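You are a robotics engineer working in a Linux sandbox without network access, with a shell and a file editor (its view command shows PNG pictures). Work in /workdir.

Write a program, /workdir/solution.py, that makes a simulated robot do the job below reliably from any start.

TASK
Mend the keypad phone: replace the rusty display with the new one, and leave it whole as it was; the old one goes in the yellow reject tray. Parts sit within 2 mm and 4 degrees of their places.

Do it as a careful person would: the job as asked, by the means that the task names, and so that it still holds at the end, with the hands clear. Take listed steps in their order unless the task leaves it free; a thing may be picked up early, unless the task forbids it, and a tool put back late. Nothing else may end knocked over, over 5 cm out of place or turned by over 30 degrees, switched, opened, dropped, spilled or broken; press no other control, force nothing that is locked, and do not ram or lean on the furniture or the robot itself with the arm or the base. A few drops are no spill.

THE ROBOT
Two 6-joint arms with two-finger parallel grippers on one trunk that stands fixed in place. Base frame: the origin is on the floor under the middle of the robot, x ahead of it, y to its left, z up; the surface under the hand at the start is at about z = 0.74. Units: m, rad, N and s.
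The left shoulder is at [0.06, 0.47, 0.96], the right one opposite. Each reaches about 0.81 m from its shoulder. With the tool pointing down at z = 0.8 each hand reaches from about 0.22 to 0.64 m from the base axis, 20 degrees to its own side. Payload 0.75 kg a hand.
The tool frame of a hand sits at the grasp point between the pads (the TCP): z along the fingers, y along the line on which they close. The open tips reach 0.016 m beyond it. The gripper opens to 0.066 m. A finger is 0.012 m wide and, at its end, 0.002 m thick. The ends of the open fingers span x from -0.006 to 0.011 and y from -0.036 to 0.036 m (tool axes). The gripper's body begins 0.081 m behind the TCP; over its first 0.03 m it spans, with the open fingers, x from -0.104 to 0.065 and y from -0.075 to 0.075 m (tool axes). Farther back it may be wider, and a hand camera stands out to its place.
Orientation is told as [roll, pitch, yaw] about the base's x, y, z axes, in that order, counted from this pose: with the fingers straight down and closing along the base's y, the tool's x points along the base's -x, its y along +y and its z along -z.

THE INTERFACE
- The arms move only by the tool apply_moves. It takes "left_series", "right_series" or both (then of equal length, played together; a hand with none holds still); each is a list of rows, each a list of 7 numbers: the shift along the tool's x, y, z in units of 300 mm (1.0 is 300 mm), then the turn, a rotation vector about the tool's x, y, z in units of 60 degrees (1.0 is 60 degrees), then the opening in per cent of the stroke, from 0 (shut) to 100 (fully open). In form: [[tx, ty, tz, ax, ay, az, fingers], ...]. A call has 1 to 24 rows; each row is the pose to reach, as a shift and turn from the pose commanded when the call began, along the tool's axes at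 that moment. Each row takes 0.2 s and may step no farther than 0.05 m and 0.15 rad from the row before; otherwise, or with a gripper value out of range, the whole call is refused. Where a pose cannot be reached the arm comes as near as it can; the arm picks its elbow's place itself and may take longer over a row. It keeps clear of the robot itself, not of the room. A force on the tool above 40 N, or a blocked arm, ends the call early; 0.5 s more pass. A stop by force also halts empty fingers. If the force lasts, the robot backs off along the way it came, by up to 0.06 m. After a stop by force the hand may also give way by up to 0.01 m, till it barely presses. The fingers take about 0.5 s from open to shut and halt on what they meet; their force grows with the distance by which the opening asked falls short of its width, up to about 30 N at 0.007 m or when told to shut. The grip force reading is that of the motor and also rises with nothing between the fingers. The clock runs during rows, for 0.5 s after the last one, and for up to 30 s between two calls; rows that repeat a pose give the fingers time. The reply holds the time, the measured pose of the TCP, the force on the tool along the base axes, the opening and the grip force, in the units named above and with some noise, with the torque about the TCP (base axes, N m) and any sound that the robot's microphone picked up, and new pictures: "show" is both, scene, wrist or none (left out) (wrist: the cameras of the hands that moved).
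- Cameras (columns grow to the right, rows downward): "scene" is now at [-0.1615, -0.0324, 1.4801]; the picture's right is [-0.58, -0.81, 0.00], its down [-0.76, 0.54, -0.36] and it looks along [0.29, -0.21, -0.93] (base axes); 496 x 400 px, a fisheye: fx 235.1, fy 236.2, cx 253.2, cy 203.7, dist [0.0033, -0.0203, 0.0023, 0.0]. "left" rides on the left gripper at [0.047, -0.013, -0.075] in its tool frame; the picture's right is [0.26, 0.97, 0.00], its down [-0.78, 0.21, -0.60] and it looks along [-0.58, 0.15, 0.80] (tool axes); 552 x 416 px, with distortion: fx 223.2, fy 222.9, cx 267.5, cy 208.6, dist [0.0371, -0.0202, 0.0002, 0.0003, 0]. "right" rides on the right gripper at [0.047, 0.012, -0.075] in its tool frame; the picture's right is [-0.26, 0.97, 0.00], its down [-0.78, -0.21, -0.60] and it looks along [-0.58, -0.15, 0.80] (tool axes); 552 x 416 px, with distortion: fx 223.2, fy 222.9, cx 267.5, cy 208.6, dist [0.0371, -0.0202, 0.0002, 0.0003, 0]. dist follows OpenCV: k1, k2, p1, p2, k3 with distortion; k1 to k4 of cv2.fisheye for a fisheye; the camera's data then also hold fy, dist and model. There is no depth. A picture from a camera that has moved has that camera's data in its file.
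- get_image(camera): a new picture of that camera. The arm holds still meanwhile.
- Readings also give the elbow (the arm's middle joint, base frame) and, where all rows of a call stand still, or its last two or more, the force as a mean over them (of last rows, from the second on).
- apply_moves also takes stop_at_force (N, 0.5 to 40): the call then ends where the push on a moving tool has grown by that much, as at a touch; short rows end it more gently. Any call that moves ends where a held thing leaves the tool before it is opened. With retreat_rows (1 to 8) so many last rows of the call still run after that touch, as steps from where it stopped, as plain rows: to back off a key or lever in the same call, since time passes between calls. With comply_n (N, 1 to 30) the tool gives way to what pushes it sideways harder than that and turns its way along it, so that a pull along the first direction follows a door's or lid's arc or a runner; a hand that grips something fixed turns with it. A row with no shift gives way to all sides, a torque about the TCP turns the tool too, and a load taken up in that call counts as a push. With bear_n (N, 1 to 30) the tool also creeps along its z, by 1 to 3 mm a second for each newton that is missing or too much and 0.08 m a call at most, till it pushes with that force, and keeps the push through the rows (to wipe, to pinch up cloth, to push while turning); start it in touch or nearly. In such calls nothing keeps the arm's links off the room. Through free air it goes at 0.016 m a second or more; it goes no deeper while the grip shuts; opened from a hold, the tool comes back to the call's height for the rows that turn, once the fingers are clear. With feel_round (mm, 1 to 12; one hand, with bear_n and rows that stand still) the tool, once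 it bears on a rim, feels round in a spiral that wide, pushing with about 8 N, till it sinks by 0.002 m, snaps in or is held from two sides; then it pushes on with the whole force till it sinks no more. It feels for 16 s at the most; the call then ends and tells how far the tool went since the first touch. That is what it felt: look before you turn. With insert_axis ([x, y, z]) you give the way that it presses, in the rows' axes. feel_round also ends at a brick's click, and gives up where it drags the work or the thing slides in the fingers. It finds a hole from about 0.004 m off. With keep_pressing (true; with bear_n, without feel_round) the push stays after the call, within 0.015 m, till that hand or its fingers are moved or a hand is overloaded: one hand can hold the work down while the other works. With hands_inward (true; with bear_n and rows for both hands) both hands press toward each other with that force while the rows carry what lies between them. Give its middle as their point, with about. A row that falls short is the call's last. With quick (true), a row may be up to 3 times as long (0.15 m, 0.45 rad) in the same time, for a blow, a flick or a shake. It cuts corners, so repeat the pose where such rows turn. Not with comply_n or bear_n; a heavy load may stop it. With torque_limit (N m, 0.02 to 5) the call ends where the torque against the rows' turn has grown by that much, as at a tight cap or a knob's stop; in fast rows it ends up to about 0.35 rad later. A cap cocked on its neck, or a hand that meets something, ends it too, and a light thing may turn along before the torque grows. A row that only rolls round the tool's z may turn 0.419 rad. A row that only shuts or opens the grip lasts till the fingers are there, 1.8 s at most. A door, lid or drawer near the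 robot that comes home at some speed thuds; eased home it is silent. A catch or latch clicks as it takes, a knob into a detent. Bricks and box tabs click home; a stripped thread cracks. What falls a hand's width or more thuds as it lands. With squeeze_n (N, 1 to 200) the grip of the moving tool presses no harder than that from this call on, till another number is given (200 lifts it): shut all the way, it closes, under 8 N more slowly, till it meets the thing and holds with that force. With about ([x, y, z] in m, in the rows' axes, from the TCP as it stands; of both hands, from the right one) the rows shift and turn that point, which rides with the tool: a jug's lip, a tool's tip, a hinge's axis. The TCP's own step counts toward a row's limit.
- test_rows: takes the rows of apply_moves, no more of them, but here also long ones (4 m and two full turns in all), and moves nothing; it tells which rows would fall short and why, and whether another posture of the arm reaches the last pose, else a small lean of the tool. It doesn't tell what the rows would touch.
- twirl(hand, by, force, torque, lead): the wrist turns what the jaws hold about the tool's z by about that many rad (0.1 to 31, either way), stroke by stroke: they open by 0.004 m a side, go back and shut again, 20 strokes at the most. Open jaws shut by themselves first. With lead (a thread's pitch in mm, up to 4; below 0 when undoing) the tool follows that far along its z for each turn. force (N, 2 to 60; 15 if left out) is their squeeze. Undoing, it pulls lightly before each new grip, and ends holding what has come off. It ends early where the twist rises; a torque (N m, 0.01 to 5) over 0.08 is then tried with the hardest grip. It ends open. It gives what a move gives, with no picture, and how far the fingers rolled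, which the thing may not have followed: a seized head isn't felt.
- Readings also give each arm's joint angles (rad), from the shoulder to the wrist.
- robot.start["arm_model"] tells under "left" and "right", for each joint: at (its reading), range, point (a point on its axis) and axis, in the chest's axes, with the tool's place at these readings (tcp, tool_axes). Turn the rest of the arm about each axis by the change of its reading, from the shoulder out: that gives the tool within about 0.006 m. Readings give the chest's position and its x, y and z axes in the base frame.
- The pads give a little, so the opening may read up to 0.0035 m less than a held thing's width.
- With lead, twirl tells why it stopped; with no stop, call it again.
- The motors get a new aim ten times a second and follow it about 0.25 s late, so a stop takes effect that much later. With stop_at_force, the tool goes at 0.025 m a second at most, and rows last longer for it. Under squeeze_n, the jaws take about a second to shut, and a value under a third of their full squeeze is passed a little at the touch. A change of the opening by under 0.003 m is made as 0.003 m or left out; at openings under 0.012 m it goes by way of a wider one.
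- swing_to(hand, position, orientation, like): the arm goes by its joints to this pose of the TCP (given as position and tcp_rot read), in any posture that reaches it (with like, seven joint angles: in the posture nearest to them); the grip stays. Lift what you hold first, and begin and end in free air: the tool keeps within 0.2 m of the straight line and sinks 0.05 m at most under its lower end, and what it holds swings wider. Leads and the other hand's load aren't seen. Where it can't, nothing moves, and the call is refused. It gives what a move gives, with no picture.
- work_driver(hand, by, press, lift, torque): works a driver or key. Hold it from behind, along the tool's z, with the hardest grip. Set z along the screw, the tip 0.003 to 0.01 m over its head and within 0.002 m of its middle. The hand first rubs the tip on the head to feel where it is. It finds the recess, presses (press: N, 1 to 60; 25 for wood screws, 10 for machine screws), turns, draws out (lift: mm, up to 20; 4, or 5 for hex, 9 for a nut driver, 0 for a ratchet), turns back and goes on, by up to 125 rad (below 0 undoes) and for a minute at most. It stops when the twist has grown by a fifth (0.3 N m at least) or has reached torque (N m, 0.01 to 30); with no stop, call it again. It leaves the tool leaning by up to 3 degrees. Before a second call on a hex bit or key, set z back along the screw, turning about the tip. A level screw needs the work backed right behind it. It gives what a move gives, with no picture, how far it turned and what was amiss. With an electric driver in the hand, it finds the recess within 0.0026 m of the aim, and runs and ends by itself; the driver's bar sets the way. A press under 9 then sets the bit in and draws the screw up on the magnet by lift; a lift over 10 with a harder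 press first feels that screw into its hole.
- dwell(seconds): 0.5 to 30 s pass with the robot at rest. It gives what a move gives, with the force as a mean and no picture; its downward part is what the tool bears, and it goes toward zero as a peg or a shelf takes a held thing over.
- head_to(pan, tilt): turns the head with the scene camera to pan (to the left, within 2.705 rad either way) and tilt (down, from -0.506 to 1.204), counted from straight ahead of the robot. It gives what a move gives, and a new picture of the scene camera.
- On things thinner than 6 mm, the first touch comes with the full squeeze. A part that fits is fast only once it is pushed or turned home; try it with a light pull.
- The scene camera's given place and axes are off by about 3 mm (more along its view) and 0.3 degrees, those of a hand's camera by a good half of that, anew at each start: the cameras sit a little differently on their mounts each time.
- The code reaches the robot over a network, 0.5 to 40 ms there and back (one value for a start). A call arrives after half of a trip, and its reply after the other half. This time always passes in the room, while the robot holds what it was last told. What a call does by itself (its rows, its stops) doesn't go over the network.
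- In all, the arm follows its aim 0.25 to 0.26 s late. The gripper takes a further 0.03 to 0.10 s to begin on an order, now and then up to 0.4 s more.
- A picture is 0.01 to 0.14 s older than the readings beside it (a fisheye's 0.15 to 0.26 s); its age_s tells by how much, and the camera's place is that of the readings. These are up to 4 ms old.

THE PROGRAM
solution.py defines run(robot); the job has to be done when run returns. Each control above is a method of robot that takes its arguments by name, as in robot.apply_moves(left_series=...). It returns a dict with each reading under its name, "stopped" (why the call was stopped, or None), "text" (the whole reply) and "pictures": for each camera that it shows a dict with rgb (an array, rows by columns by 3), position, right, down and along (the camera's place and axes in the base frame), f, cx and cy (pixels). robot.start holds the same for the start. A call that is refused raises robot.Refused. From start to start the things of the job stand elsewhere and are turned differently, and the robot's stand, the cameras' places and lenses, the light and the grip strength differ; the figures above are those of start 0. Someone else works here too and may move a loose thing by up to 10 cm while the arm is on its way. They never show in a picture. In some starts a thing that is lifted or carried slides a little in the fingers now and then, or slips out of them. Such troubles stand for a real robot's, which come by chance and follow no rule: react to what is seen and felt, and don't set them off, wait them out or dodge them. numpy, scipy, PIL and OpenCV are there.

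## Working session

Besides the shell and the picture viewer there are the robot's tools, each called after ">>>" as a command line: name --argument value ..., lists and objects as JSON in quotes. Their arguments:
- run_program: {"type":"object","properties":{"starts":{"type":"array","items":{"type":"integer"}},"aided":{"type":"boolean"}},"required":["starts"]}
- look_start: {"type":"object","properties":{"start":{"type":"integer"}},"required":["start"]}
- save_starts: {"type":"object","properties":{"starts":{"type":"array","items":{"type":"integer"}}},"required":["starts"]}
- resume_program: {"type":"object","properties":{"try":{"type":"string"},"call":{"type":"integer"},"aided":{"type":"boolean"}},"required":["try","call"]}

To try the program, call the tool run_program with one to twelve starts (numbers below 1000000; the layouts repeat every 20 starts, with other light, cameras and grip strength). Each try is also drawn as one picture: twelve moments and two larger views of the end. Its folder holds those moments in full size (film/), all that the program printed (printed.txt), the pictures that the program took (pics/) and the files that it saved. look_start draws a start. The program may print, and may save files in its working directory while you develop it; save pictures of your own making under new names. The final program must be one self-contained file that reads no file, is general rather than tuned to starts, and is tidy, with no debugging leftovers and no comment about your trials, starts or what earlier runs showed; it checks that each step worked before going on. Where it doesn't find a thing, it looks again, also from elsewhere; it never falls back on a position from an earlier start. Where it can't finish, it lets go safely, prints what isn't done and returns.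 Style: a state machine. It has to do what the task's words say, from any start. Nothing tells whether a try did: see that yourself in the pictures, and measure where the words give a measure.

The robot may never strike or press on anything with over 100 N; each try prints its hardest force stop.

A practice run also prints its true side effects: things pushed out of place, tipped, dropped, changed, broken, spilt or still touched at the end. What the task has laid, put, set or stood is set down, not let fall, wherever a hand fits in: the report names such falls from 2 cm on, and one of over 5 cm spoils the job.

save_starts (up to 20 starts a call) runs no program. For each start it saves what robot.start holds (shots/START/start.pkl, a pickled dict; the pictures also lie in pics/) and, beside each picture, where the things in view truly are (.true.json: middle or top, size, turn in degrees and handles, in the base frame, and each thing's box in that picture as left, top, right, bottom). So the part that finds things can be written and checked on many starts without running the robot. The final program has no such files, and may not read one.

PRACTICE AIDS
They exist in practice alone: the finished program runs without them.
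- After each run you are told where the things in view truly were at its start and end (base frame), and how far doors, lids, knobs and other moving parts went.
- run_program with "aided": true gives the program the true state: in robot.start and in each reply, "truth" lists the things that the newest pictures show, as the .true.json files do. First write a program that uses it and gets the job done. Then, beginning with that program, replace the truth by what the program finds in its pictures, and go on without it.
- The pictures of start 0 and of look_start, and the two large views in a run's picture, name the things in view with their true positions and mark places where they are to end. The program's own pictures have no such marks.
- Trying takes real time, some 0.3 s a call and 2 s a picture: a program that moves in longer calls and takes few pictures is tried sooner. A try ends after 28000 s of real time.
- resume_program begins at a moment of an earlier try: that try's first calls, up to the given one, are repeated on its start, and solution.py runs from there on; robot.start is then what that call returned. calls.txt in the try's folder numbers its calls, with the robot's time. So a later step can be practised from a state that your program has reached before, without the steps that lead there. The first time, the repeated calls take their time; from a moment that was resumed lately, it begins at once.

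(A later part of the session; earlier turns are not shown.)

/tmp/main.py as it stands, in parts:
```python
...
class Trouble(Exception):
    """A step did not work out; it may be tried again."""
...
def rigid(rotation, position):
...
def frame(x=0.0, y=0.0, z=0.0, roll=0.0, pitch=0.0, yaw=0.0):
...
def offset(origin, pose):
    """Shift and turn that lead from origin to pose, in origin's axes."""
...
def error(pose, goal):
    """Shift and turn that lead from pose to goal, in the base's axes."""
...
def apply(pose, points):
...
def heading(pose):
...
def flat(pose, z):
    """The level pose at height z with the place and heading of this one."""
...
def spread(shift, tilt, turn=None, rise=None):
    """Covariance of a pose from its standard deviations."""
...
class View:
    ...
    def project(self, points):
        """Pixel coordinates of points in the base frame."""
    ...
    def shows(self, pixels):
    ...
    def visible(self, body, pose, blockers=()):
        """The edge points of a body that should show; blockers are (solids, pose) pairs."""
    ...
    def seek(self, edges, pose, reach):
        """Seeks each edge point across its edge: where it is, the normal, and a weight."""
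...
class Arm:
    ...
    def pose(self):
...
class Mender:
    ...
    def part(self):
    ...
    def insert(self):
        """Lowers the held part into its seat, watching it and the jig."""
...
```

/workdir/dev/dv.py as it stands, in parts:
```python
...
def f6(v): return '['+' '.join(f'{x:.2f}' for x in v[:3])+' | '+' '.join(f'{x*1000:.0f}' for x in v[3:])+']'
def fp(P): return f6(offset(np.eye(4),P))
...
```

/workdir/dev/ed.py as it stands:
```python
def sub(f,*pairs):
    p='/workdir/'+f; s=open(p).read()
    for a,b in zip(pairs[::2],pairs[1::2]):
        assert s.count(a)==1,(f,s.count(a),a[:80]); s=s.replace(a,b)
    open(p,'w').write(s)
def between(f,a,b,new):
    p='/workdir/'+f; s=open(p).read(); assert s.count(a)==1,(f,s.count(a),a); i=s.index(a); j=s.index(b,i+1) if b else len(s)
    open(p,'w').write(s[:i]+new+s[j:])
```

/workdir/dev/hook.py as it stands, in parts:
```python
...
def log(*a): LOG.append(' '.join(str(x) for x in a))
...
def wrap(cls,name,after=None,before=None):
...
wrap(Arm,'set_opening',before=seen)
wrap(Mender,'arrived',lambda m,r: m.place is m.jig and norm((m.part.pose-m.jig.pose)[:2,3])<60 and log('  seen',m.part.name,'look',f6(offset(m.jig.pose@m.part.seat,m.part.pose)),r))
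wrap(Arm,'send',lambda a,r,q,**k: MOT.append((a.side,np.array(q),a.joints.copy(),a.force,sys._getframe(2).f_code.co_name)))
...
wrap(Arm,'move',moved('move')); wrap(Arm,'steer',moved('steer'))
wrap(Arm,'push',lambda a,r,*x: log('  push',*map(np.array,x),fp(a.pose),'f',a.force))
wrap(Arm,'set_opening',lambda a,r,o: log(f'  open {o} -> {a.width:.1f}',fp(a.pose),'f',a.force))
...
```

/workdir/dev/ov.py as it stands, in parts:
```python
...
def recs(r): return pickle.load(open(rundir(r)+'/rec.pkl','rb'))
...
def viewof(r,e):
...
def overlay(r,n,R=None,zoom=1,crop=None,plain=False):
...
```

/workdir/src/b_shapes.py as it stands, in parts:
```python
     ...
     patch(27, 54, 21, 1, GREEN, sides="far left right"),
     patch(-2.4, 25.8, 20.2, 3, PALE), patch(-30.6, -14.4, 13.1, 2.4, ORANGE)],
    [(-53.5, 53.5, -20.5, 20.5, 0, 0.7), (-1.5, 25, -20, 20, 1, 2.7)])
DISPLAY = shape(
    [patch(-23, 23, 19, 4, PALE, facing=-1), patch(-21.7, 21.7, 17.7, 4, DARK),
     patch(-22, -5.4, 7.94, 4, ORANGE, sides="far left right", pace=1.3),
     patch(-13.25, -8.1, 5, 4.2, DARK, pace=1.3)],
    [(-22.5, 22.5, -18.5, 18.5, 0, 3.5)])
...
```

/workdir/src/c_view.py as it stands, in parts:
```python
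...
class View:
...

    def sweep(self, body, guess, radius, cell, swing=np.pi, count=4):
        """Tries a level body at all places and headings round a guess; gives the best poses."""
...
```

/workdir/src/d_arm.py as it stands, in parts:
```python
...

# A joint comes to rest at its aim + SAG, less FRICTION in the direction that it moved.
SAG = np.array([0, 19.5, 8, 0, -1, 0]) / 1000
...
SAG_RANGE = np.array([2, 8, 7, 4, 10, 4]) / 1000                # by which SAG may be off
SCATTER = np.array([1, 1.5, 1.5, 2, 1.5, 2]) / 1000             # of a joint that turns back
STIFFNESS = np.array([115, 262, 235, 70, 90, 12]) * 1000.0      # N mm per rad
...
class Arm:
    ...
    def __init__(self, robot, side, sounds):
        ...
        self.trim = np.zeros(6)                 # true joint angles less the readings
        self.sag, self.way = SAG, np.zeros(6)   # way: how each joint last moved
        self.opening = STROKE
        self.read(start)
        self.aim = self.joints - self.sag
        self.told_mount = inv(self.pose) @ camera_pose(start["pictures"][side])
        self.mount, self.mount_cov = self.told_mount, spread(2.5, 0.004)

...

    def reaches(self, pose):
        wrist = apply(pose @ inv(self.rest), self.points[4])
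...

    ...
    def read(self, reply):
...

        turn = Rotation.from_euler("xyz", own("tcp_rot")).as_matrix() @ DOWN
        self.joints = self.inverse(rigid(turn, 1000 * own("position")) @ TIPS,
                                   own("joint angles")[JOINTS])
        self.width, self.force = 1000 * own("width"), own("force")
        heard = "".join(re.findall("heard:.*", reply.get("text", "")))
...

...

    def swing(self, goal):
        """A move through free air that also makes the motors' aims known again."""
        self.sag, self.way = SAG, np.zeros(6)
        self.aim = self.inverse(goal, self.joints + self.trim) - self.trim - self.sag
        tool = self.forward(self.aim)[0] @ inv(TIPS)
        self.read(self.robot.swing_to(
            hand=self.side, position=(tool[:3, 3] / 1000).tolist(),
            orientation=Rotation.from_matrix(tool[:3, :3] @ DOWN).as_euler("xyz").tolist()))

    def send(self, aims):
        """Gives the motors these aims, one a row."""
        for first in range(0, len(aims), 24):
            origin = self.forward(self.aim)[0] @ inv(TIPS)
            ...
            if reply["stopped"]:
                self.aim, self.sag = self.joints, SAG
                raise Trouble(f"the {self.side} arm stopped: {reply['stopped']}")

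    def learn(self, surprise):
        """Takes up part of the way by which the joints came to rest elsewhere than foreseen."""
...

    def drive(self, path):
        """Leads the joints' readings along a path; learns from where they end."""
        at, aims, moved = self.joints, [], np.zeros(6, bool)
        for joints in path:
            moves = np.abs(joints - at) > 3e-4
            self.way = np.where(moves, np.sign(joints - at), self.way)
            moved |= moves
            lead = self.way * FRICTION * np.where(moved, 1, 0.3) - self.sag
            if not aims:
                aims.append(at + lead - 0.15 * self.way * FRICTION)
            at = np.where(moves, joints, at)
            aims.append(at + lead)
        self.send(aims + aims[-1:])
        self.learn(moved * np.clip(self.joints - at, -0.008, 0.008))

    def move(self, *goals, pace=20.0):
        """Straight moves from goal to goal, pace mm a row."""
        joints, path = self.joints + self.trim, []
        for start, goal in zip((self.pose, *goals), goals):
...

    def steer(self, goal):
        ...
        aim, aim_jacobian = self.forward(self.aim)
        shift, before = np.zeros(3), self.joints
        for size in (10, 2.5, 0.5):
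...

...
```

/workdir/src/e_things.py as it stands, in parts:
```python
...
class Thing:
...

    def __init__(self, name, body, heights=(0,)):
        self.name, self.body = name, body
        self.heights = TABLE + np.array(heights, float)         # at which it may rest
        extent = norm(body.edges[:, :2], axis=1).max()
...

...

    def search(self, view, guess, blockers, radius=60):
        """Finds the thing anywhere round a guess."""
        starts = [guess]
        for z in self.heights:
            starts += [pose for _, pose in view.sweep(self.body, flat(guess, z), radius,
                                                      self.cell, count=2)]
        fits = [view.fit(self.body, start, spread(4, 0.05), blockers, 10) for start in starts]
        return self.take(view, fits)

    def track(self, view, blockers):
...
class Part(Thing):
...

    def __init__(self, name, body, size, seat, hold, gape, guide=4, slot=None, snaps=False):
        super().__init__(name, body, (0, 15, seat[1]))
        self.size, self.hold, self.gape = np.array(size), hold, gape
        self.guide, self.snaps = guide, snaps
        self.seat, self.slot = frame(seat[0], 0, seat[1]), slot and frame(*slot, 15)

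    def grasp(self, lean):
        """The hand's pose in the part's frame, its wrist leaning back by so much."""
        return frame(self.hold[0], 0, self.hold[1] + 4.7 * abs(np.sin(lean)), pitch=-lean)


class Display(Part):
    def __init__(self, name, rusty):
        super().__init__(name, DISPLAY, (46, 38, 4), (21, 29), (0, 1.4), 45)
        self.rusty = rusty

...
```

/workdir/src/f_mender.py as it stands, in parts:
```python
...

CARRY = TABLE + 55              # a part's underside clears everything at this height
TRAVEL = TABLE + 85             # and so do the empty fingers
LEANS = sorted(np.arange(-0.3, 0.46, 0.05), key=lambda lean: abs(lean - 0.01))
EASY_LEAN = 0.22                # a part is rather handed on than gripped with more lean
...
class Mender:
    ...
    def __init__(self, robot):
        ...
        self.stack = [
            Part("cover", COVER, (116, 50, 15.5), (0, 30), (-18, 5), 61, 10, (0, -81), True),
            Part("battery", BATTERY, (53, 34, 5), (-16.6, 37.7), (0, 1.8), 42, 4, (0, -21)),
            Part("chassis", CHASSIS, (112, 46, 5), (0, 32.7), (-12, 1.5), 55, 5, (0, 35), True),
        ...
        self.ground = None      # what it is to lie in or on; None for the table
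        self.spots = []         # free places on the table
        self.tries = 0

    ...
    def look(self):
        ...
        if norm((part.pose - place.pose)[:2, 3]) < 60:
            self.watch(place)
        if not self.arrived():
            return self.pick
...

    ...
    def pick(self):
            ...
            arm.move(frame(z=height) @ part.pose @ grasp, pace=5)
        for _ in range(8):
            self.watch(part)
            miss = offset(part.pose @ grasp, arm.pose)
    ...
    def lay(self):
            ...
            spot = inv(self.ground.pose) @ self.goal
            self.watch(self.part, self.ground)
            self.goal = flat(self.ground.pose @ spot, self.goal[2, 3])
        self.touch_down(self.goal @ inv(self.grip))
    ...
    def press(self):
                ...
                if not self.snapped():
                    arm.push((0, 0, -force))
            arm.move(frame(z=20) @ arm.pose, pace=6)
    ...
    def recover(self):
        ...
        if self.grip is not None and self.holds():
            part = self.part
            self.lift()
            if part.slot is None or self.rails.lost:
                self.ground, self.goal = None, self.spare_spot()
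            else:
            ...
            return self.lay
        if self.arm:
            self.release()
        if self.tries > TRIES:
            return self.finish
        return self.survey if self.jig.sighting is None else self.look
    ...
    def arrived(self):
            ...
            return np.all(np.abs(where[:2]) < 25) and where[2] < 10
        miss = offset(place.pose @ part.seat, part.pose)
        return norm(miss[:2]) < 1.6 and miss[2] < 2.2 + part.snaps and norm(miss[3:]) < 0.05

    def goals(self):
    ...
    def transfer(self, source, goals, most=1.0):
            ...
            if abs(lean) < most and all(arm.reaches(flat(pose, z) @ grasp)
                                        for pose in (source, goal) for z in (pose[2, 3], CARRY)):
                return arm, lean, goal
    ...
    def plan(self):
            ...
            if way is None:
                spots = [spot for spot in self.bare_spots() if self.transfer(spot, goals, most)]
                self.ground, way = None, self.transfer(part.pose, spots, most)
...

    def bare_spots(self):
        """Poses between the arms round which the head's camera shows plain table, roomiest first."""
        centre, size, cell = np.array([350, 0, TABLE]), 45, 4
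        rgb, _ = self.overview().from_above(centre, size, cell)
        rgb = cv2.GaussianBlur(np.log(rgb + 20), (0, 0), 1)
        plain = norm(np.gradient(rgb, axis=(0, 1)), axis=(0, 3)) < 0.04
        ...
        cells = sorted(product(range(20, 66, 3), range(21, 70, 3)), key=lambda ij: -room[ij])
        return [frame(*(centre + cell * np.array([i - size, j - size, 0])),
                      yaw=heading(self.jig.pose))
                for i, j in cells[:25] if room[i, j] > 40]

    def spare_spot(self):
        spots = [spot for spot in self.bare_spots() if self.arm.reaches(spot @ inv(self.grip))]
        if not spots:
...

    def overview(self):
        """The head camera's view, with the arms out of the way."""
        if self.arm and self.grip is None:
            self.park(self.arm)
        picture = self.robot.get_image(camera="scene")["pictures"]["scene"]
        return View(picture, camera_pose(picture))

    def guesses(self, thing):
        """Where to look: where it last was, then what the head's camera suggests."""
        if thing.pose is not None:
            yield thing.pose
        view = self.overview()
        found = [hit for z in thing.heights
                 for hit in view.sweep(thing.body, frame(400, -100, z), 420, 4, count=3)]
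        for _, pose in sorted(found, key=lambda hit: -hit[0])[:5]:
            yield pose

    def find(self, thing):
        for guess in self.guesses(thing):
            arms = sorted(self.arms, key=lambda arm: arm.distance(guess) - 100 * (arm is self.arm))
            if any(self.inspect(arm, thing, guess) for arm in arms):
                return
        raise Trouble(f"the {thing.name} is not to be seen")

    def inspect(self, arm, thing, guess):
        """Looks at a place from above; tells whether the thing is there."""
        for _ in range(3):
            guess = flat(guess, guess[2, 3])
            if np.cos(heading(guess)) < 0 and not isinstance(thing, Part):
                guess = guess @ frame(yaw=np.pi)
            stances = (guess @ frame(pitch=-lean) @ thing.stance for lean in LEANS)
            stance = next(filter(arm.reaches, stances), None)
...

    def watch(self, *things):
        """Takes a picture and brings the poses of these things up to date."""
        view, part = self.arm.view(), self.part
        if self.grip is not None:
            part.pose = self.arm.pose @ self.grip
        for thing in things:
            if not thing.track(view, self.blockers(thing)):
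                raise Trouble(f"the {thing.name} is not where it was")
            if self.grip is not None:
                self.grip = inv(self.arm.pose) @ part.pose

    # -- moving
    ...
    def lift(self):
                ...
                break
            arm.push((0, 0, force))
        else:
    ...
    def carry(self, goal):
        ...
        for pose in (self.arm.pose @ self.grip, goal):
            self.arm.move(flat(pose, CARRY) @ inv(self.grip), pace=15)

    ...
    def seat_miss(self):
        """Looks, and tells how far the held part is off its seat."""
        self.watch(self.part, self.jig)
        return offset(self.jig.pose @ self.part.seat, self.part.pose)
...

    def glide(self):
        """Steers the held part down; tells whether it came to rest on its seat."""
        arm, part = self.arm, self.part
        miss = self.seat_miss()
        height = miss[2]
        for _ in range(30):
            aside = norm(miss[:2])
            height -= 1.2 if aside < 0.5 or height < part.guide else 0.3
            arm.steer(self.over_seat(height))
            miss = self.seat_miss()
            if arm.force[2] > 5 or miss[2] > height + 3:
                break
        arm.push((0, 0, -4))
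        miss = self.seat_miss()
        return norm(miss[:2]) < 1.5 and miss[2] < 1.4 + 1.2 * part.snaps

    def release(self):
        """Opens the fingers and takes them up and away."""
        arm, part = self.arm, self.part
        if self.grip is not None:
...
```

View /workdir/pics/v.png

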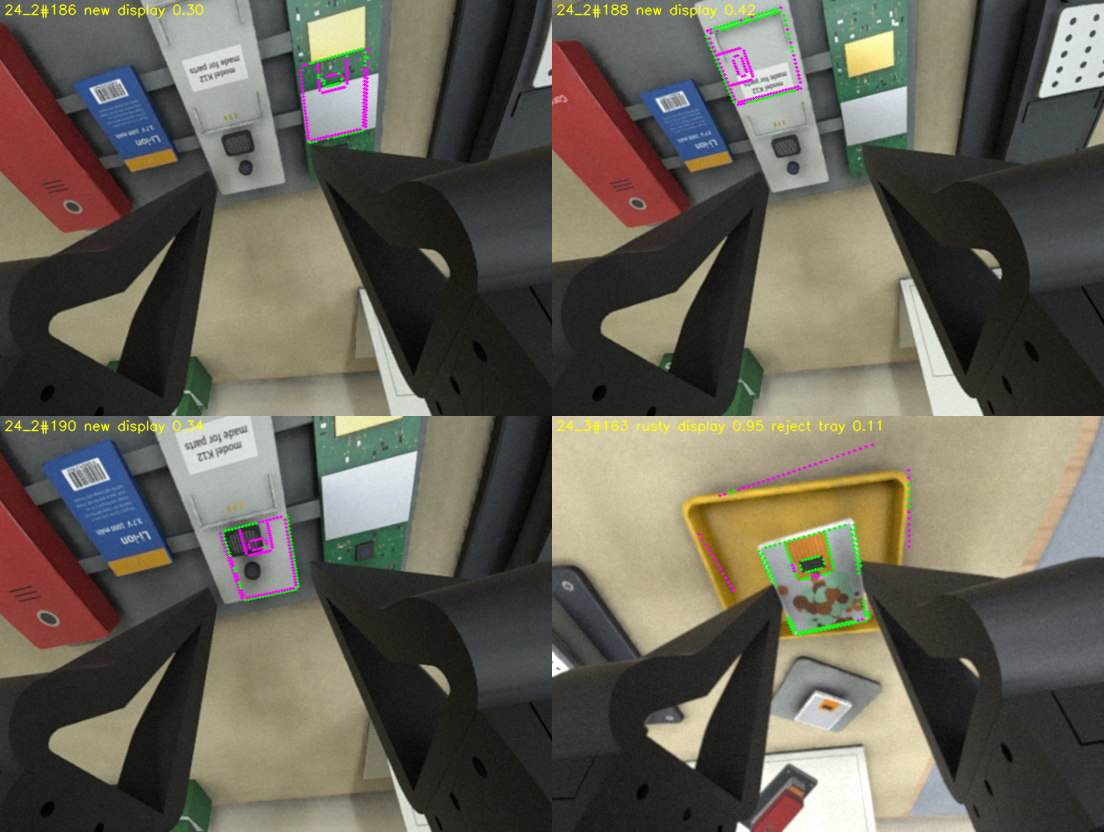

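```bash
cd /workdir && cat > dev/seats.py <<'E'
import sys,glob,re,numpy as np
np.set_printoptions(precision=2,suppress=True,linewidth=200)
D={}; G=[]
vec=lambda s: np.array([float(x) for x in s[s.index('[')+1:s.index(']')].replace('|','').split()])
for d in [d for r in sys.argv[1:] for d in glob.glob(f'/workdir/runs/{int(r):03d}_*')]:
    last=None; st=''
    for l in open(d+'/log.txt'):
        s=l.strip()
        if '== ' in l: w=s.split('== ')[1]; st=w.split()[0]; part=w[len(st)+1:].split(' >')[0]
        if s.startswith('seen') and 'False' not in s: D.setdefault((s[5:s.index(' [')].replace('rusty ','').replace('new ','')),[]).append(vec(s))
        if s.startswith('miss'): last=vec(s)
        if s=='-- release' and st=='insert': D.setdefault(part.replace('new ','')+' held',[]).append(last)
for k in sorted(D):
    x=np.array(D[k]); print(f'{k:14}{len(x):3}',np.median(x,0),'sd',x.std(0),'max',abs(x-np.median(x,0)).max(0)[:3])
E
python3 dev/seats.py 24; python3 dev/ins.py 24_1 "new display" | grep -v "^#" | sed -n '8,60p' | cut -c1-100
```

```text
battery held    3 [ 0.69 -0.02 -0.03  2.    3.   -3.  ] sd [0.21 0.23 0.13 2.62 1.25 2.49] max [0.37 0.37 0.16]
battery look    3 [ 0.48 -0.09 -0.08  7.    3.   -1.  ] sd [0.19 0.18 0.13 1.25 1.41 2.05] max [0.25 0.29 0.2 ]
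battery pick    6 [ 0.63 -0.05 -0.09  8.5   5.   -0.5 ] sd [0.18 0.21 0.11 1.11 1.5  1.07] max [0.47 0.48 0.21]
board held      3 [ 0.46 -0.31  0.13 -5.    1.   -2.  ] sd [0.24 0.3  0.06 4.11 3.3  1.25] max [0.41 0.55 0.11]
board look      3 [-0.01 -0.25  0.69  6.    3.    0.  ] sd [0.12 0.25 0.18 2.87 3.74 1.7 ] max [0.19 0.47 0.38]
board pick      6 [ 0.4   0.03  0.55  2.5   9.   -3.  ] sd [0.31 0.22 0.33 2.69 3.77 0.69] max [0.57 0.38 0.58]
chassis held    3 [ 0.16 -0.29  1.43 -4.    0.   -3.  ] sd [0.11 0.1  0.27 9.53 7.13 2.05] max [0.21 0.2  0.54]
chassis look    6 [ 0.   -0.08  0.51 11.5  -3.5   1.  ] sd [0.09 0.09 0.63 5.51 1.6  4.11] max [0.15 0.14 0.93]
chassis pick    6 [ 0.18  0.06  0.11  6.5  -1.   -0.5 ] sd [0.19 0.36 0.18 5.74 1.7  0.5 ] max [0.49 0.92 0.38]
cover held      2 [-0.01  0.16  0.7  -5.    1.    1.  ] sd [0.29 0.32 0.15 4.   3.   2.  ] max [0.29 0.32 0.15]
cover look      4 [ 0.19 -0.06  0.59 -9.   12.5   0.5 ] sd [0.2  0.15 0.57 1.92 0.5  3.42] max [0.37 0.32 0.65]
cover pick      6 [ 0.13  0.23 -0.46  6.    4.    2.  ] sd [0.03 0.04 0.08 0.82 1.21 0.47] max [0.06 0.07 0.19]
display held    3 [-0.51  0.07  1.05 -6.    7.   -2.  ] sd [0.35 0.28 0.31 8.99 3.56 5.1 ] max [0.7  0.38 0.54]
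display look    4 [-0.44  0.    0.6  -1.5  -5.5  -3.  ] sd [0.29 0.18 0.39 4.26 6.83 4.09] max [0.53 0.28 0.76]
display pick    6 [-0.62  0.1   0.74  2.   -1.    0.5 ] sd [0.12 0.02 0.11 2.5  4.27 0.75] max [0.19 0.03 0.19]
[-0.46 0.40 7.15 | -3 7 -3] m [0.9 0.6 0.9] #344 0.97 T[506 -60] z775 y0 t0 j0.99/183
-- glide
[-0.52 0.41 7.20 | -3 7 -3] #345 0.96 T[506 -60] z775 y0 t0 j0.98/183
[-0.82 0.18 5.83 | -4 9 -3] s [-1.3 -0.6 1.5] #347 0.97 T[506 -60] z774 y0 t0 j0.99/183
[0.70 0.99 6.23 | -10 11 -1] s [-2.3 -1.3 1. ] #349 0.95 T[507 -59] z774 y0 t1 j0.97/177
[1.13 1.36 7.58 | -9 10 -0] s [-3.5 -4.8 0.3] #351 0.99 T[508 -59] z775 y0 t1 j0.99/177
[1.10 1.35 7.59 | -9 10 0] s [0.4 0.6 0.1] #353 0.99 T[508 -59] z775 y0 t1 j0.99/177
[1.04 1.33 7.57 | -10 10 0] s [ 1.4 0.3 -0.4] #355 0.99 T[508 -59] z775 y0 t1 j0.99/177
[0.96 1.30 7.49 | -10 11 1] s [ 0.3 0.8 -0.9] #357 0.99 T[508 -59] z775 y0 t1 j0.99/178
[0.91 1.25 7.45 | -10 11 1] s [1.9 1.7 0.1] #359 0.98 T[508 -59] z775 y0 t1 j0.99/178
[0.96 1.33 7.30 | -9 10 1] s [2.8 2.8 0.4] #361 0.97 T[508 -59] z775 y0 t1 j0.99/178
[1.13 1.50 7.15 | -8 10 1] s [1.6 2.5 0.4] #363 0.99 T[508 -59] z775 y0 t1 j0.99/177
[1.00 1.42 7.06 | -8 9 1] s [2. 1.6 0.6] #365 0.95 T[508 -59] z775 y0 t1 j0.98/177
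[0.38 -0.49 3.40 | -12 14 2] s [2.8 3.2 0.2] #367 0.98 T[507 -61] z771 y0 t1 j0.98/176
[0.94 -1.21 2.77 | -11 12 2] s [2.6 3.7 0.4] #369 0.98 T[508 -61] z770 y0 t1 j0.97/175
[0.18 0.01 2.66 | -11 12 3] s [-0.9 -0.2 -0.3] #371 0.96 T[507 -60] z770 y0 t1 j0.97/177
[0.53 0.75 2.59 | -8 9 4] s [1.1 0.8 0. ] #373 0.95 T[507 -59] z770 y0 t1 j0.97/176
[0.87 1.11 2.42 | -6 7 4] s [-0.2 0. 5.2] #375 0.99 T[508 -59] z770 y0 t1 j0.98/176
[0.77 1.04 1.85 | -9 8 3] p [-4.8 -4.6 9.5] [ -4] #377 0.95 T[507 -59] z769 y0 t1 j0.97/176
-- lift
-- hover
[0.04 -1.35 5.33 | -19 10 4] m [ 5.6 5.5 -2.7] #380 0.97 T[507 -62] z773 y0 t1 j0.99/174
[1.69 -2.29 2.64 | -3 -0 -9] m [1.7 1.4 4. ] #382 0.97 T[508 -63] z770 y0 t1 j0.99/169
[0.63 0.18 8.39 | -2 -1 -3] m [-0.5 0.1 1.1] #384 1.00 T[507 -60] z776 y0 t1 j0.99/176
-- glide
[0.61 0.19 8.41 | -1 -2 -3] #385 1.00 T[507 -60] z776 y0 t1 j0.99/176
[0.41 0.04 7.63 | -2 -2 -3] s [-3.7 -2.5 0.7] #387 0.98 T[507 -60] z775 y0 t1 j0.99/175
[0.36 -0.04 6.05 | -5 1 -3] s [-4.8 -4.7 0.4] #389 0.97 T[507 -60] z774 y0 t1 j0.98/176
[0.81 0.41 4.34 | -4 -1 -3] s [-5.1 -3.8 0.2] #391 0.97 T[508 -60] z772 y0 t1 j0.97/176
[2.15 1.57 7.35 | -4 -4 -5] s [-2.9 -3.6 0.4] #393 1.00 T[509 -59] z775 y0 t1 j0.97/159
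[1.36 0.43 6.80 | -10 -1 2] s [-0.2 -0.6 -0.5] #395 0.97 T[508 -60] z774 y0 t1 j0.99/176
[1.62 0.20 6.93 | -10 -2 2] s [ 0.3 0.4 -1. ] #397 1.00 T[508 -60] z774 y0 t1 j0.99/172
[2.28 0.30 6.93 | -8 -3 2] s [ 1.5 1.9 -0.1] #399 0.99 T[509 -60] z774 y0 t1 j0.98/173
[1.39 1.30 6.91 | -8 -4 3] s [0.1 0.5 0. ] #401 1.00 T[508 -59] z774 y0 t1 j0.98/177
[1.63 1.61 6.83 | -7 -5 3] s [2.3 3. 0.4] #403 1.00 T[508 -59] z774 y0 t1 j0.98/176
[1.61 1.61 6.71 | -7 -6 4] s [ 0.2 0. -0.4] #405 1.00 T[508 -59] z774 y0 t1 j0.98/176
[-0.51 -0.24 1.24 | -18 8 -2] p [-4.6 -3. 3.5] [ -4] #407 1.00 T[506 -60] z769 y0 t1 j0.98/181
-- release
open 45 -> 44.9 [508.51 -60.77 773.11 | -21 -127 -30] f [-4.6 -4.5  0.3]
seen new display look [-0.32 -0.28 0.63 | -1 -2 -1] True
```

```bash
cd /workdir && cat > dev/resid2.py <<'E'
"""edge residuals of seated parts against the pose that the jig gives"""
import sys; sys.path.insert(0,'/workdir/dev')
from ov import *
from resid import groups
def study(runs,name,seat):
    body=BODY[name]; g=groups(body); B=Shape(np.c_[body.edges,g],body.solids); res={}; D=[]
    for r in runs:
        R=recs(r); es=[e for e in R if e['name']==name and e['state']=='pick' and not e['held']]
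        es=[e for e in es if e['n']<es[0]['n']+20][:4]
        for e in es:
            v=viewof(r,e); P=v.fit(JIG,e['pose']@inv(seat),spread(2,.02),[(body.solids+(-2,2,-2,2,0,0),e['pose'])]+([(CHASSIS.solids,e['pose']@inv(seat)@frame(z=32.7))] if name=='battery' else [])).pose@seat
            D.append(offset(P,v.fit(body,e['pose'],spread(2,.03),[],4).pose))
            E=v.visible(B,P); fo,no,w=v.seek(E,P,3); px=v.project(apply(P,E[:,:3])); sc=((v.project(apply(P,E[:,:3]+E[:,6:9]*.1))-px)*no).sum(1)*10
            d=((fo-px)*no).sum(1)/sc
            for k in set(E[:,11]):
                m=(E[:,11]==k)&(w>0)
                if m.sum()>2: res.setdefault(int(k),[]).append(np.median(d[m]))
    D=np.array(D); print(name,len(D),f6(np.median(D,0)),'sd',f6(D.std(0)))
    for k,x in sorted(res.items()):
        E=body.edges[g==k]
        if len(E)>3: print(f'   {E[:,:3].mean(0).round(1)} out{E[:,6:8].mean(0).round(0)} c{E[0,9]:.0f} f{E[0,10]:.0f} n{len(x)} res {np.median(x):.2f} sd {np.std(x):.2f}')
if __name__=='__main__':
    runs=[f'24_{i}' for i in range(6)]
    study(runs,'rusty display',frame(21,0,29)); study(runs,'board',frame(0,0,33)); study(runs,'battery',frame(-16.6,0,37.7))
E
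python3 dev/resid2.py; python3 - <<'E'
import sys; sys.path.insert(0,'/workdir/dev')
from ov import *
show([overlay('24_0',175,zoom=3,crop=(170,370,50,230),plain=True),overlay('24_3',349,zoom=3,crop=(170,370,50,230),plain=True),overlay('24_3',322,zoom=3,crop=(170,370,80,260),plain=True),overlay('24_0',192,zoom=3,crop=(170,370,60,240),plain=True)],2)
E
```

```text
rusty display 24 [-0.53 0.10 0.72 | 1 -1 0] sd [0.14 0.04 0.12 | 3 6 1]
   [23.  0.  4.] out[1. 0.] c2 f-1 n24 res 0.10 sd 0.11
   [ 0. 19.  4.] out[0. 1.] c2 f-1 n24 res 0.17 sd 0.08
   [  0. -19.   4.] out[ 0. -1.] c2 f-1 n24 res 0.16 sd 0.07
   [-21.7   0.    4. ] out[-1.  0.] c1 f0 n24 res 0.42 sd 0.04
   [21.7  0.   4. ] out[1. 0.] c1 f0 n24 res -0.35 sd 0.14
   [ 0.  17.7  4. ] out[0. 1.] c1 f0 n24 res 0.15 sd 0.09
   [  0.  -17.7   4. ] out[ 0. -1.] c1 f0 n24 res 0.06 sd 0.14
   [-5.4  0.   4. ] out[1. 0.] c7 f0 n24 res -0.07 sd 0.06
   [-13.7   7.9   4. ] out[0. 1.] c7 f0 n24 res 0.00 sd 0.03
   [-13.7  -7.9   4. ] out[ 0. -1.] c7 f0 n24 res 0.04 sd 0.06
   [-13.2   0.    4.2] out[-1.  0.] c1 f0 n24 res 0.21 sd 0.04
   [-8.1  0.   4.2] out[1. 0.] c1 f0 n24 res -0.21 sd 0.08
board 23 [0.33 0.04 0.68 | 4 8 -3] sd [0.36 0.21 0.30 | 4 3 1]
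   [-54.   0.   1.] out[-1.  0.] c5 f0 n23 res -0.02 sd 0.28
   [-28.5  21.    1. ] out[0. 1.] c5 f0 n23 res 0.13 sd 0.20
   [-28.5 -21.    1. ] out[ 0. -1.] c5 f0 n23 res -0.13 sd 0.23
   [54.  0.  1.] out[1. 0.] c5 f0 n23 res 0.18 sd 0.26
   [40.5 21.   1. ] out[0. 1.] c5 f0 n23 res -0.03 sd 0.22
   [ 40.5 -21.    1. ] out[ 0. -1.] c5 f0 n23 res 0.09 sd 0.28
   [-2.4  0.   3. ] out[-1.  0.] c2 f0 n23 res -0.56 sd 0.30
   [25.8  0.   3. ] out[1. 0.] c2 f0 n23 res 0.72 sd 0.26
   [11.7 20.2  3. ] out[0. 1.] c2 f0 n23 res 0.00 sd 0.21
   [ 11.7 -20.2   3. ] out[ 0. -1.] c2 f0 n23 res 0.08 sd 0.25
   [-30.6  -0.    2.4] out[-1.  0.] c7 f0 n23 res -0.60 sd 0.30
   [-14.4  -0.    2.4] out[1. 0.] c7 f0 n23 res 0.68 sd 0.26
   [-22.5  13.1   2.4] out[0. 1.] c7 f0 n23 res 0.06 sd 0.20
   [-22.5 -13.1   2.4] out[ 0. -1.] c7 f0 n23 res -0.04 sd 0.23
battery 24 [0.58 -0.03 -0.01 | 8 4 0] sd [0.21 0.21 0.10 | 2 2 1]
   [-26.5   0.    5.1] out[-1.  0.] c6 f0 n23 res -0.57 sd 0.18
   [-4.1 17.   5.1] out[0. 1.] c6 f0 n24 res -0.08 sd 0.22
   [ -4.1 -17.    5.1] out[ 0. -1.] c6 f0 n24 res -0.01 sd 0.20
   [18.2  0.   5.1] out[-1.  0.] c7 f0 n24 res -0.59 sd 0.21
   [26.5  0.   5.1] out[1. 0.] c7 f0 n24 res 0.42 sd 0.22
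   [-22.1   0.    5.1] out[-1.  0.] c0 f0 n23 res -0.63 sd 0.19
   [-13.8   0.    5.1] out[1. 0.] c0 f0 n24 res 0.59 sd 0.20
```

View /workdir/pics/v.png

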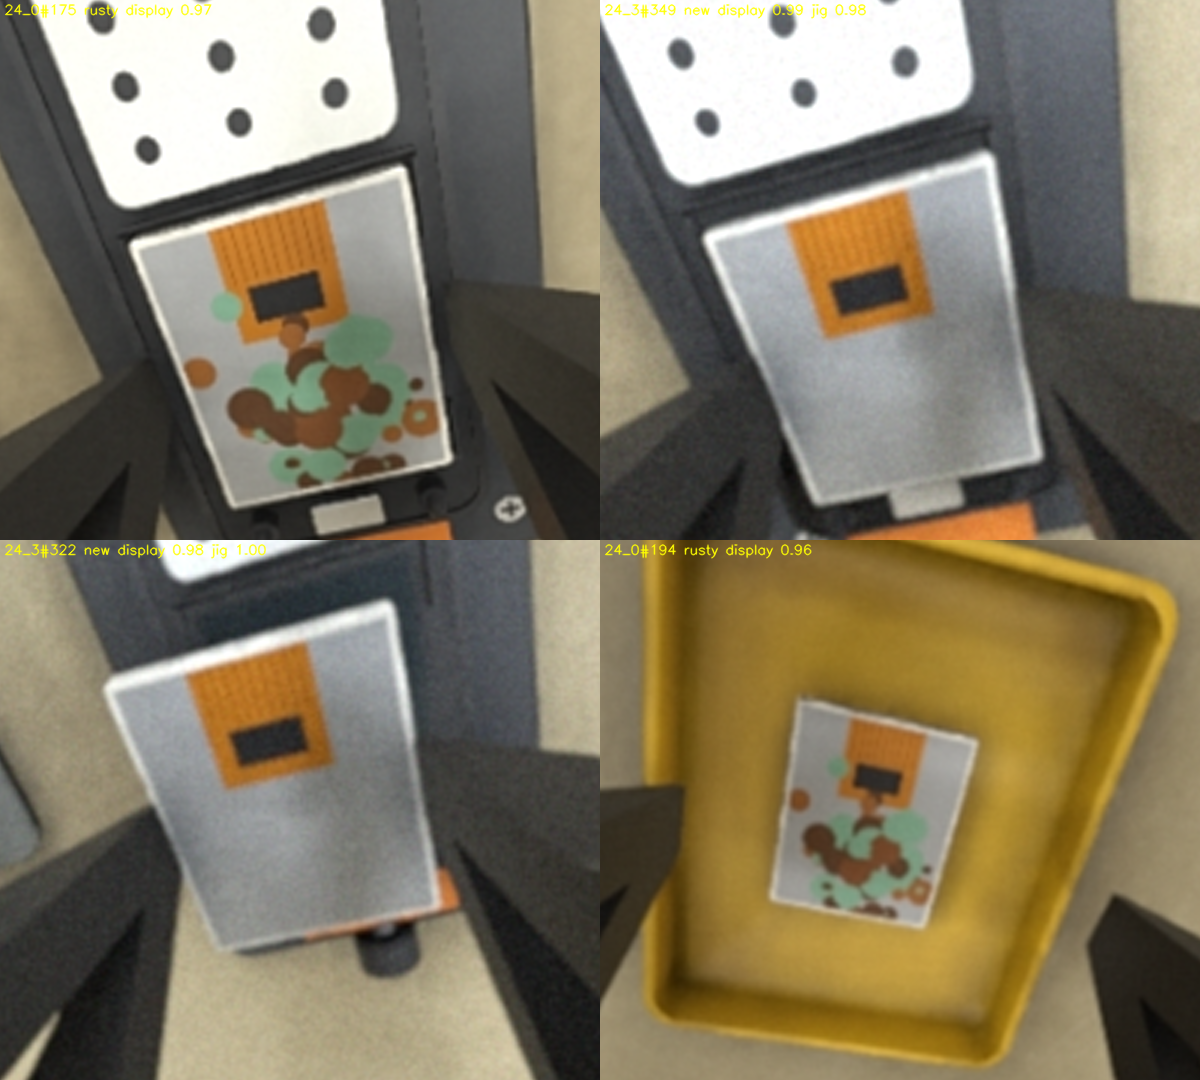

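```bash
cd /workdir && python3 - <<'E'
import sys; sys.path.insert(0,'/workdir/dev')
from ov import *
R=recs('24_5'); es=[e for e in R if e['n']>=256 and e['name']=='new display']
# pictures in which the fallen display is near the middle
P=np.array([389,-44,744.]); best=[]
for e in es:
    v=viewof('24_5',e); px=v.project(P); d=norm(e['cam'][:3,3]-P)
    if v.shows(px): best.append((d,e['n'],px,e['side']))
best.sort(key=lambda x:x[0]); print([(int(b[0]),b[1],b[3]) for b in best[:8]])
ims=[]
for d,n,px,s in best[:1]+best[4:5]:
    x,y=np.clip(px.astype(int),70,[480,340]); ims.append(overlay('24_5',n,R,zoom=4,crop=(x-70,x+70,y-70,y+70),plain=True))
show(ims,2)
E
```

```text
[(201, 461, 'right'), (201, 441, 'right'), (203, 421, 'right'), (203, 319, 'right'), (204, 353, 'right'), (204, 388, 'right'), (204, 290, 'right'), (207, 256, 'right')]
```

View /workdir/pics/v.png

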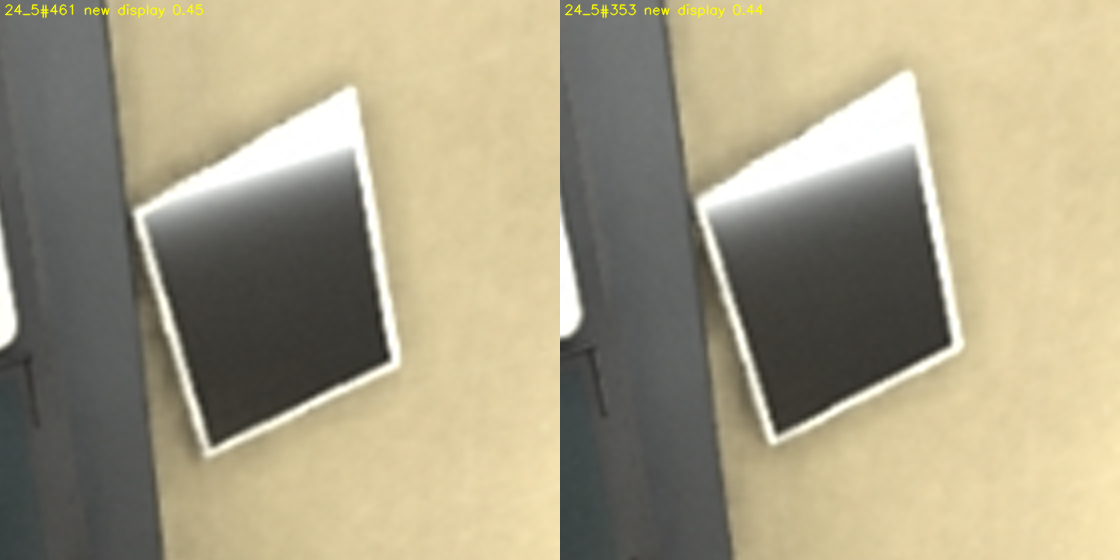

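```bash
cd /workdir && python3 - <<'E'
import sys; sys.path.insert(0,'dev')
from ed import *
sub('src/b_shapes.py',
'patch(-2.4, 25.8, 20.2, 3, PALE), patch(-30.6, -14.4, 13.1, 2.4, ORANGE)','patch(-1.85, 26.5, 20.2, 3, PALE), patch(-30, -13.7, 13.1, 2.4, ORANGE)',
'(-1.5, 25, -20, 20, 1, 2.7)','(-1.2, 26, -20, 20, 1, 2.7)',
'patch(-23, 23, 19, 4, PALE, facing=-1), patch(-21.7, 21.7, 17.7, 4, DARK)','patch(-23.1, 23.1, 19.15, 4, PALE, facing=-1), patch(-22.1, 21.35, 17.8, 4, DARK)',
'patch(-22, -5.4, 7.94,','patch(-22, -5.45, 7.95,','patch(-13.25, -8.1, 5,','patch(-13.45, -8.3, 5,')

between('src/d_arm.py','# A joint comes to rest','SCATTER =','''# A joint comes to rest at its aim plus its sag, less its friction in the way that it moved.
SAG = np.array([0, 42.5, 27, 0, 0, 0]) / 1e6                    # per mm of the hand's lever
FRICTION = np.array([2.6, 4.6, 3.2, 2.8, 3.4, 3]) / 1000        # without any load
''')
sub('src/d_arm.py',
'''        self.sag, self.way = SAG, np.zeros(6)   # way: how each joint last moved
''','''        self.bias = np.zeros(6)                 # sag that the last moves showed beyond the usual
        self.way = np.zeros(6)                  # in which each joint last moved
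''',
'        self.aim = self.joints - self.sag\n','        self.aim = self.joints - self.give(self.joints)[0]\n',
'''    def reaches(self, pose):''','''    def give(self, joints):
        """The joints' sag and friction in this posture."""
        sag = -SAG * self.forward(joints)[1][2]
        return sag, FRICTION + 0.48 * np.abs(sag)

    def reaches(self, pose):''',
'''        self.joints = self.inverse(rigid(turn, 1000 * own("position")) @ TIPS,
                                   own("joint angles")[JOINTS])
''','''        self.angles = own("joint angles")
        self.joints = self.inverse(rigid(turn, 1000 * own("position")) @ TIPS, self.angles[JOINTS])
''')
between('src/d_arm.py','    def swing(self, goal):','    def send(','''    def swing(self, goal):
        """A move through free air that also makes the motors' aims known again."""
        joints = self.inverse(goal, self.joints + self.trim) - self.trim
        aim, like = joints - self.give(joints)[0], self.angles.copy()
        like[JOINTS] = aim
        tool = self.forward(aim)[0] @ inv(TIPS)
        self.read(self.robot.swing_to(
            hand=self.side, position=(tool[:3, 3] / 1000).tolist(), like=like.tolist(),
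            orientation=Rotation.from_matrix(tool[:3, :3] @ DOWN).as_euler("xyz").tolist()))
        self.aim, self.bias, self.way = aim, np.zeros(6), np.zeros(6)

''')
between('src/d_arm.py','    def learn(self','    def move(','''    def drive(self, path):
        """Leads the joints' readings along a path; learns from where they end."""
        at, aims, moved = self.joints, [], np.zeros(6, bool)
        self.bias = 0.4 * self.bias
        for joints in path:
            moves = np.abs(joints - at) > 3e-4
            self.way = np.where(moves, np.sign(joints - at), self.way)
            moved |= moves
            sag, friction = self.give(joints)
            lead = self.way * friction * np.where(moved, 1, 0.3) - sag - self.bias
            if not aims:
                aims.append(at + lead - 0.15 * self.way * friction)
            at = np.where(moves, joints, at)
            aims.append(at + lead)
        self.send(aims + aims[-1:])
        self.bias += 0.7 * moved * np.clip(self.joints - at, -0.008, 0.008)

''')
between('src/d_arm.py','        shift, before = np.zeros(3)',None,'''        sag, friction = self.give(self.joints)
        shift, before = np.zeros(3), self.joints
        for size in (10, 2.5, 0.5):
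            shifts = shift + size * CUBE
            rest = self.aim + shifts @ inv(aim_jacobian)[:, :3].T + sag + self.bias
            moves = np.clip(before, rest - friction, rest + friction) - before
            cost = norm((moves @ jacobian.T - error(pose, goal)) / ALIKE, axis=1) ** 2
            cost += (moves * self.way < 0) @ norm(jacobian * SCATTER / ALIKE[:, None], axis=0) ** 2
            best = np.argmin(cost + 0.05 * norm(shifts, axis=1) ** 2)
            shift = shifts[best]
        self.send([self.inverse(frame(*shift) @ aim, self.aim)] * 2)
        moved = np.abs(self.joints - before) > 4e-4
        self.way = np.where(moved, np.sign(self.joints - before), self.way)
        slack = self.joints - self.aim - sag - self.bias
        expected = np.where(moved, -self.way * friction, np.clip(slack, -friction, friction))
        self.bias += 0.6 * np.clip(slack - expected, -0.005, 0.005)

    def push(self, force, rows=2):
        """Bears with this upward force (N) on whatever holds the hand back."""
        load = force * self.forward(self.joints + self.trim)[1][2] / STIFFNESS
        sag, friction = self.give(self.joints)
        self.bias, self.way = np.zeros(6), np.sign(load)
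        self.send([self.joints - sag + load + np.clip(3 * load, -friction, friction)] * rows)

    def set_opening(self, opening):
        """Sets the fingers, with the joints bearing on nothing."""
        self.opening = min(opening, STROKE)
        self.push(0, rows=4)
''')
sub('src/d_arm.py','self.aim, self.sag = self.joints, SAG\n','self.aim = self.joints\n')

sub('src/e_things.py',
'''    def __init__(self, name, body, heights=(0,)):
        self.name, self.body = name, body
''','''    swing = np.pi / 2           # how far it may be turned from a guess and still look different

    def __init__(self, name, body, heights=(0,)):
        self.name, self.body = name, body
''',
'''    def search(self, view, guess, blockers, radius=60):
        """Finds the thing anywhere round a guess."""
        starts = [guess]
        for z in self.heights:
            starts += [pose for _, pose in view.sweep(self.body, flat(guess, z), radius,
                                                      self.cell, count=2)]
        fits = [view.fit(self.body, start, spread(4, 0.05), blockers, 10) for start in starts]
        return self.take(view, fits)
''','''    def hints(self, view, guess, radius, cell, count):
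        """The likeliest level poses round a guess, best first."""
        hits = [hit for z in self.heights
                for hit in view.sweep(self.body, flat(guess, z), radius, cell, self.swing, count)]
        return [pose for _, pose in sorted(hits, key=lambda hit: -hit[0])]

    def search(self, view, guess, blockers, radius=60):
        """Finds the thing anywhere round a guess."""
        starts = [guess, *self.hints(view, guess, radius, self.cell, 2)]
        fits = [view.fit(self.body, start, spread(4, 0.05), blockers, 10) for start in starts]
        return self.take(view, fits)
''',
'''    def __init__(self, name, body, size, seat,''','''    swing = np.pi

    def __init__(self, name, body, size, seat,''',
'''        self.seat, self.slot = frame(seat[0], 0, seat[1]), slot and frame(*slot, 15)
''','''        self.seat, self.slot = frame(seat[0], 0, seat[1]), slot and frame(*slot, 15)
        self.corners = np.array(list(product((-0.5, 0.5), (-0.5, 0.5), (0,)))) * size

    def misfit(self, seat):
        """How far its corners are off this seat at most, sideways and upward."""
        shifts = apply(inv(seat) @ self.pose, self.corners) - self.corners
        return np.abs(shifts[:, :2]).max(), shifts[:, 2].max()
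''',
'(21, 29), (0, 1.4), 45)','(21, 29), (0, 1.9), 45)')
sub('src/c_view.py','radius, cell, swing=np.pi, count=4):','radius, cell, swing, count):')

sub('src/f_mender.py',
'''CARRY = TABLE + 55              # a part's underside clears everything at this height
TRAVEL = TABLE + 85             # and so do the empty fingers
''','''TRAVEL = TABLE + 85             # the empty fingers clear everything at this height
''',
'(0, 30), (-18, 5), 61, 10,','(0, 29.7), (-18, 5), 61, 12,','(-16.6, 37.7)','(-16.05, 37.7)',
'''        self.spots = []         # free places on the table
''','''        self.spots = []         # free places on the table, as the head's camera last showed them
''',
'''            self.watch(place)
''','''            self.watch(place, radius=110)
''',
'''            self.watch(self.part, self.ground)
''','''            self.watch(self.ground, radius=110)
''',
'arm.push((0, 0, -force))','arm.push(-force)','arm.push((0, 0, force))','arm.push(force)',
'''            part = self.part
            self.lift()
''','''            part = self.part
            self.lift()
            self.arm.swing(self.arm.pose)
''',
'''        if self.arm:
            self.release()
        if self.tries''','''        if self.arm:
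            self.release()
            self.arm.swing(self.arm.pose)
        if self.tries''',
'''        miss = offset(place.pose @ part.seat, part.pose)
        return norm(miss[:2]) < 1.6 and miss[2] < 2.2 + part.snaps and norm(miss[3:]) < 0.05
''','''        aside, above = part.misfit(place.pose @ part.seat)
        return aside < 1.5 and above < 1.8 + 1.5 * part.snaps
''',
'for z in (pose[2, 3], CARRY)):','for z in (pose[2, 3], self.part.clear)):',
'spots = [spot for spot in self.bare_spots() if self.transfer(spot, goals, most)]','self.overview()\n                spots = [spot for spot in self.spots if self.transfer(spot, goals, most)]',
'    def bare_spots(self):','    def bare_spots(self, view):','self.overview().from_above(centre','view.from_above(centre',
'''        return [frame(*(centre + cell * np.array([i - size, j - size, 0])),
                      yaw=heading(self.jig.pose))
''','''        return [frame(*(centre + cell * np.array([i - size, j - size, 0])))
''',
'for spot in self.bare_spots() if self.arm','for spot in self.spots if self.arm',
'flat(pose, CARRY) @','flat(pose, self.part.clear) @',
'for _ in range(8):\n            self.watch(part)','for _ in range(12):\n            self.watch(part)')
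sub('src/e_things.py','''        self.guide, self.snaps = guide, snaps
''','''        self.guide, self.snaps = guide, snaps
        self.clear = TABLE + seat[1] + guide + 17       # the height at which it is carried
''')
between('src/f_mender.py','    def overview(self):','    def find(self','''    def overview(self):
        """The head camera's view, with the arms out of the way."""
        if self.arm:
            self.park(self.arm)
        picture = self.robot.get_image(camera="scene")["pictures"]["scene"]
        view = View(picture, camera_pose(picture))
        self.spots = self.bare_spots(view)
        return view

    def guesses(self, thing):
        """Where to look: where it last was, then what the head's and the hands' cameras suggest."""
        if thing.pose is not None:
            yield thing.pose
        view = self.without_others(self.overview(), thing)
        yield from thing.hints(view, frame(400, -100), 420, 4, 3)[:4]
        for y in (-60, 120, -240, 280, -420):
            self.take_over(self.arms[y > 0])
            self.travel(frame(340, y, TABLE + 150))
            view = self.without_others(self.arm.view(), thing)
            if thing.search(view, frame(380, y, TABLE), self.blockers(thing), 150):
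                yield thing.pose

    def without_others(self, view, thing):
        """The view with the parts hidden that are known to lie elsewhere."""
        for part in self.parts:
            if part is not thing and not part.lost and part not in self.inside:
                view.hide(apply(part.pose, part.body.edges[:, POINT]))
        return view

''')
sub('src/f_mender.py','''            if np.cos(heading(guess)) < 0 and not isinstance(thing, Part):
                guess = guess @ frame(yaw=np.pi)
''','',
'''    def watch(self, *things):
        """Takes a picture and brings the poses of these things up to date."""
        view, part = self.arm.view(), self.part
        if self.grip is not None:
            part.pose = self.arm.pose @ self.grip
        for thing in things:
            if not thing.track(view, self.blockers(thing)):
                raise Trouble(f"the {thing.name} is not where it was")
            if self.grip is not None:
                self.grip = inv(self.arm.pose) @ part.pose
''','''    def watch(self, thing, radius=30):
        """Takes a picture and brings the thing's pose up to date, and that of a held part."""
        view, part = self.arm.view(), self.part
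        if self.grip is not None:
            part.pose = self.arm.pose @ self.grip
            if not part.track(view, []) and thing is self.jig:
                raise Trouble("it has shifted in the fingers")
            self.grip = inv(self.arm.pose) @ part.pose
            if thing is part:
                return
        blockers = self.blockers(thing)
        if not (thing.track(view, blockers) or thing.search(view, thing.pose, blockers, radius)):
            raise Trouble(f"the {thing.name} is not where it was")
''','self.watch(self.part, self.jig)','self.watch(self.jig)')
between('src/f_mender.py','    def glide(self):','    def release(','''    def glide(self):
        """Steers the held part down while it is square; tells whether it sank onto its seat."""
        arm, part = self.arm, self.part
        miss, seated = self.seat_miss(), 1.0 + 1.5 * part.snaps
        height = miss[2]
        for _ in range(40):
            square = norm(miss[:2]) < 0.6 or miss[2] < seated
            height = min(height, miss[2] + 0.5) - 1.3 if square else miss[2] - 0.3
            arm.steer(self.over_seat(height))
            miss = self.seat_miss()
            if arm.force[2] > 5 or height < min(miss[2] - 3, 0):
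                break
        if miss[2] > seated + 2:
            return False
        arm.push(-4)
        miss = self.seat_miss()
        return norm(miss[:2]) < 1.1 and miss[2] < seated

''')
sub('dev/hook.py',"f6(offset(m.jig.pose@m.part.seat,m.part.pose)),r))","f6(offset(m.jig.pose@m.part.seat,m.part.pose)),np.array(m.part.misfit(m.jig.pose@m.part.seat)),r))",
"wrap(Arm,'push',lambda a,r,*x: log('  push',*map(np.array,x),fp(a.pose),'f',a.force))","wrap(Arm,'push',lambda a,r,x,**k: x and log('  push',f'[{x}]',fp(a.pose),'f',a.force))")
E
python3 -c "
import sys; sys.path.insert(0,'dev'); import hook"
```

```text
(no output)
```

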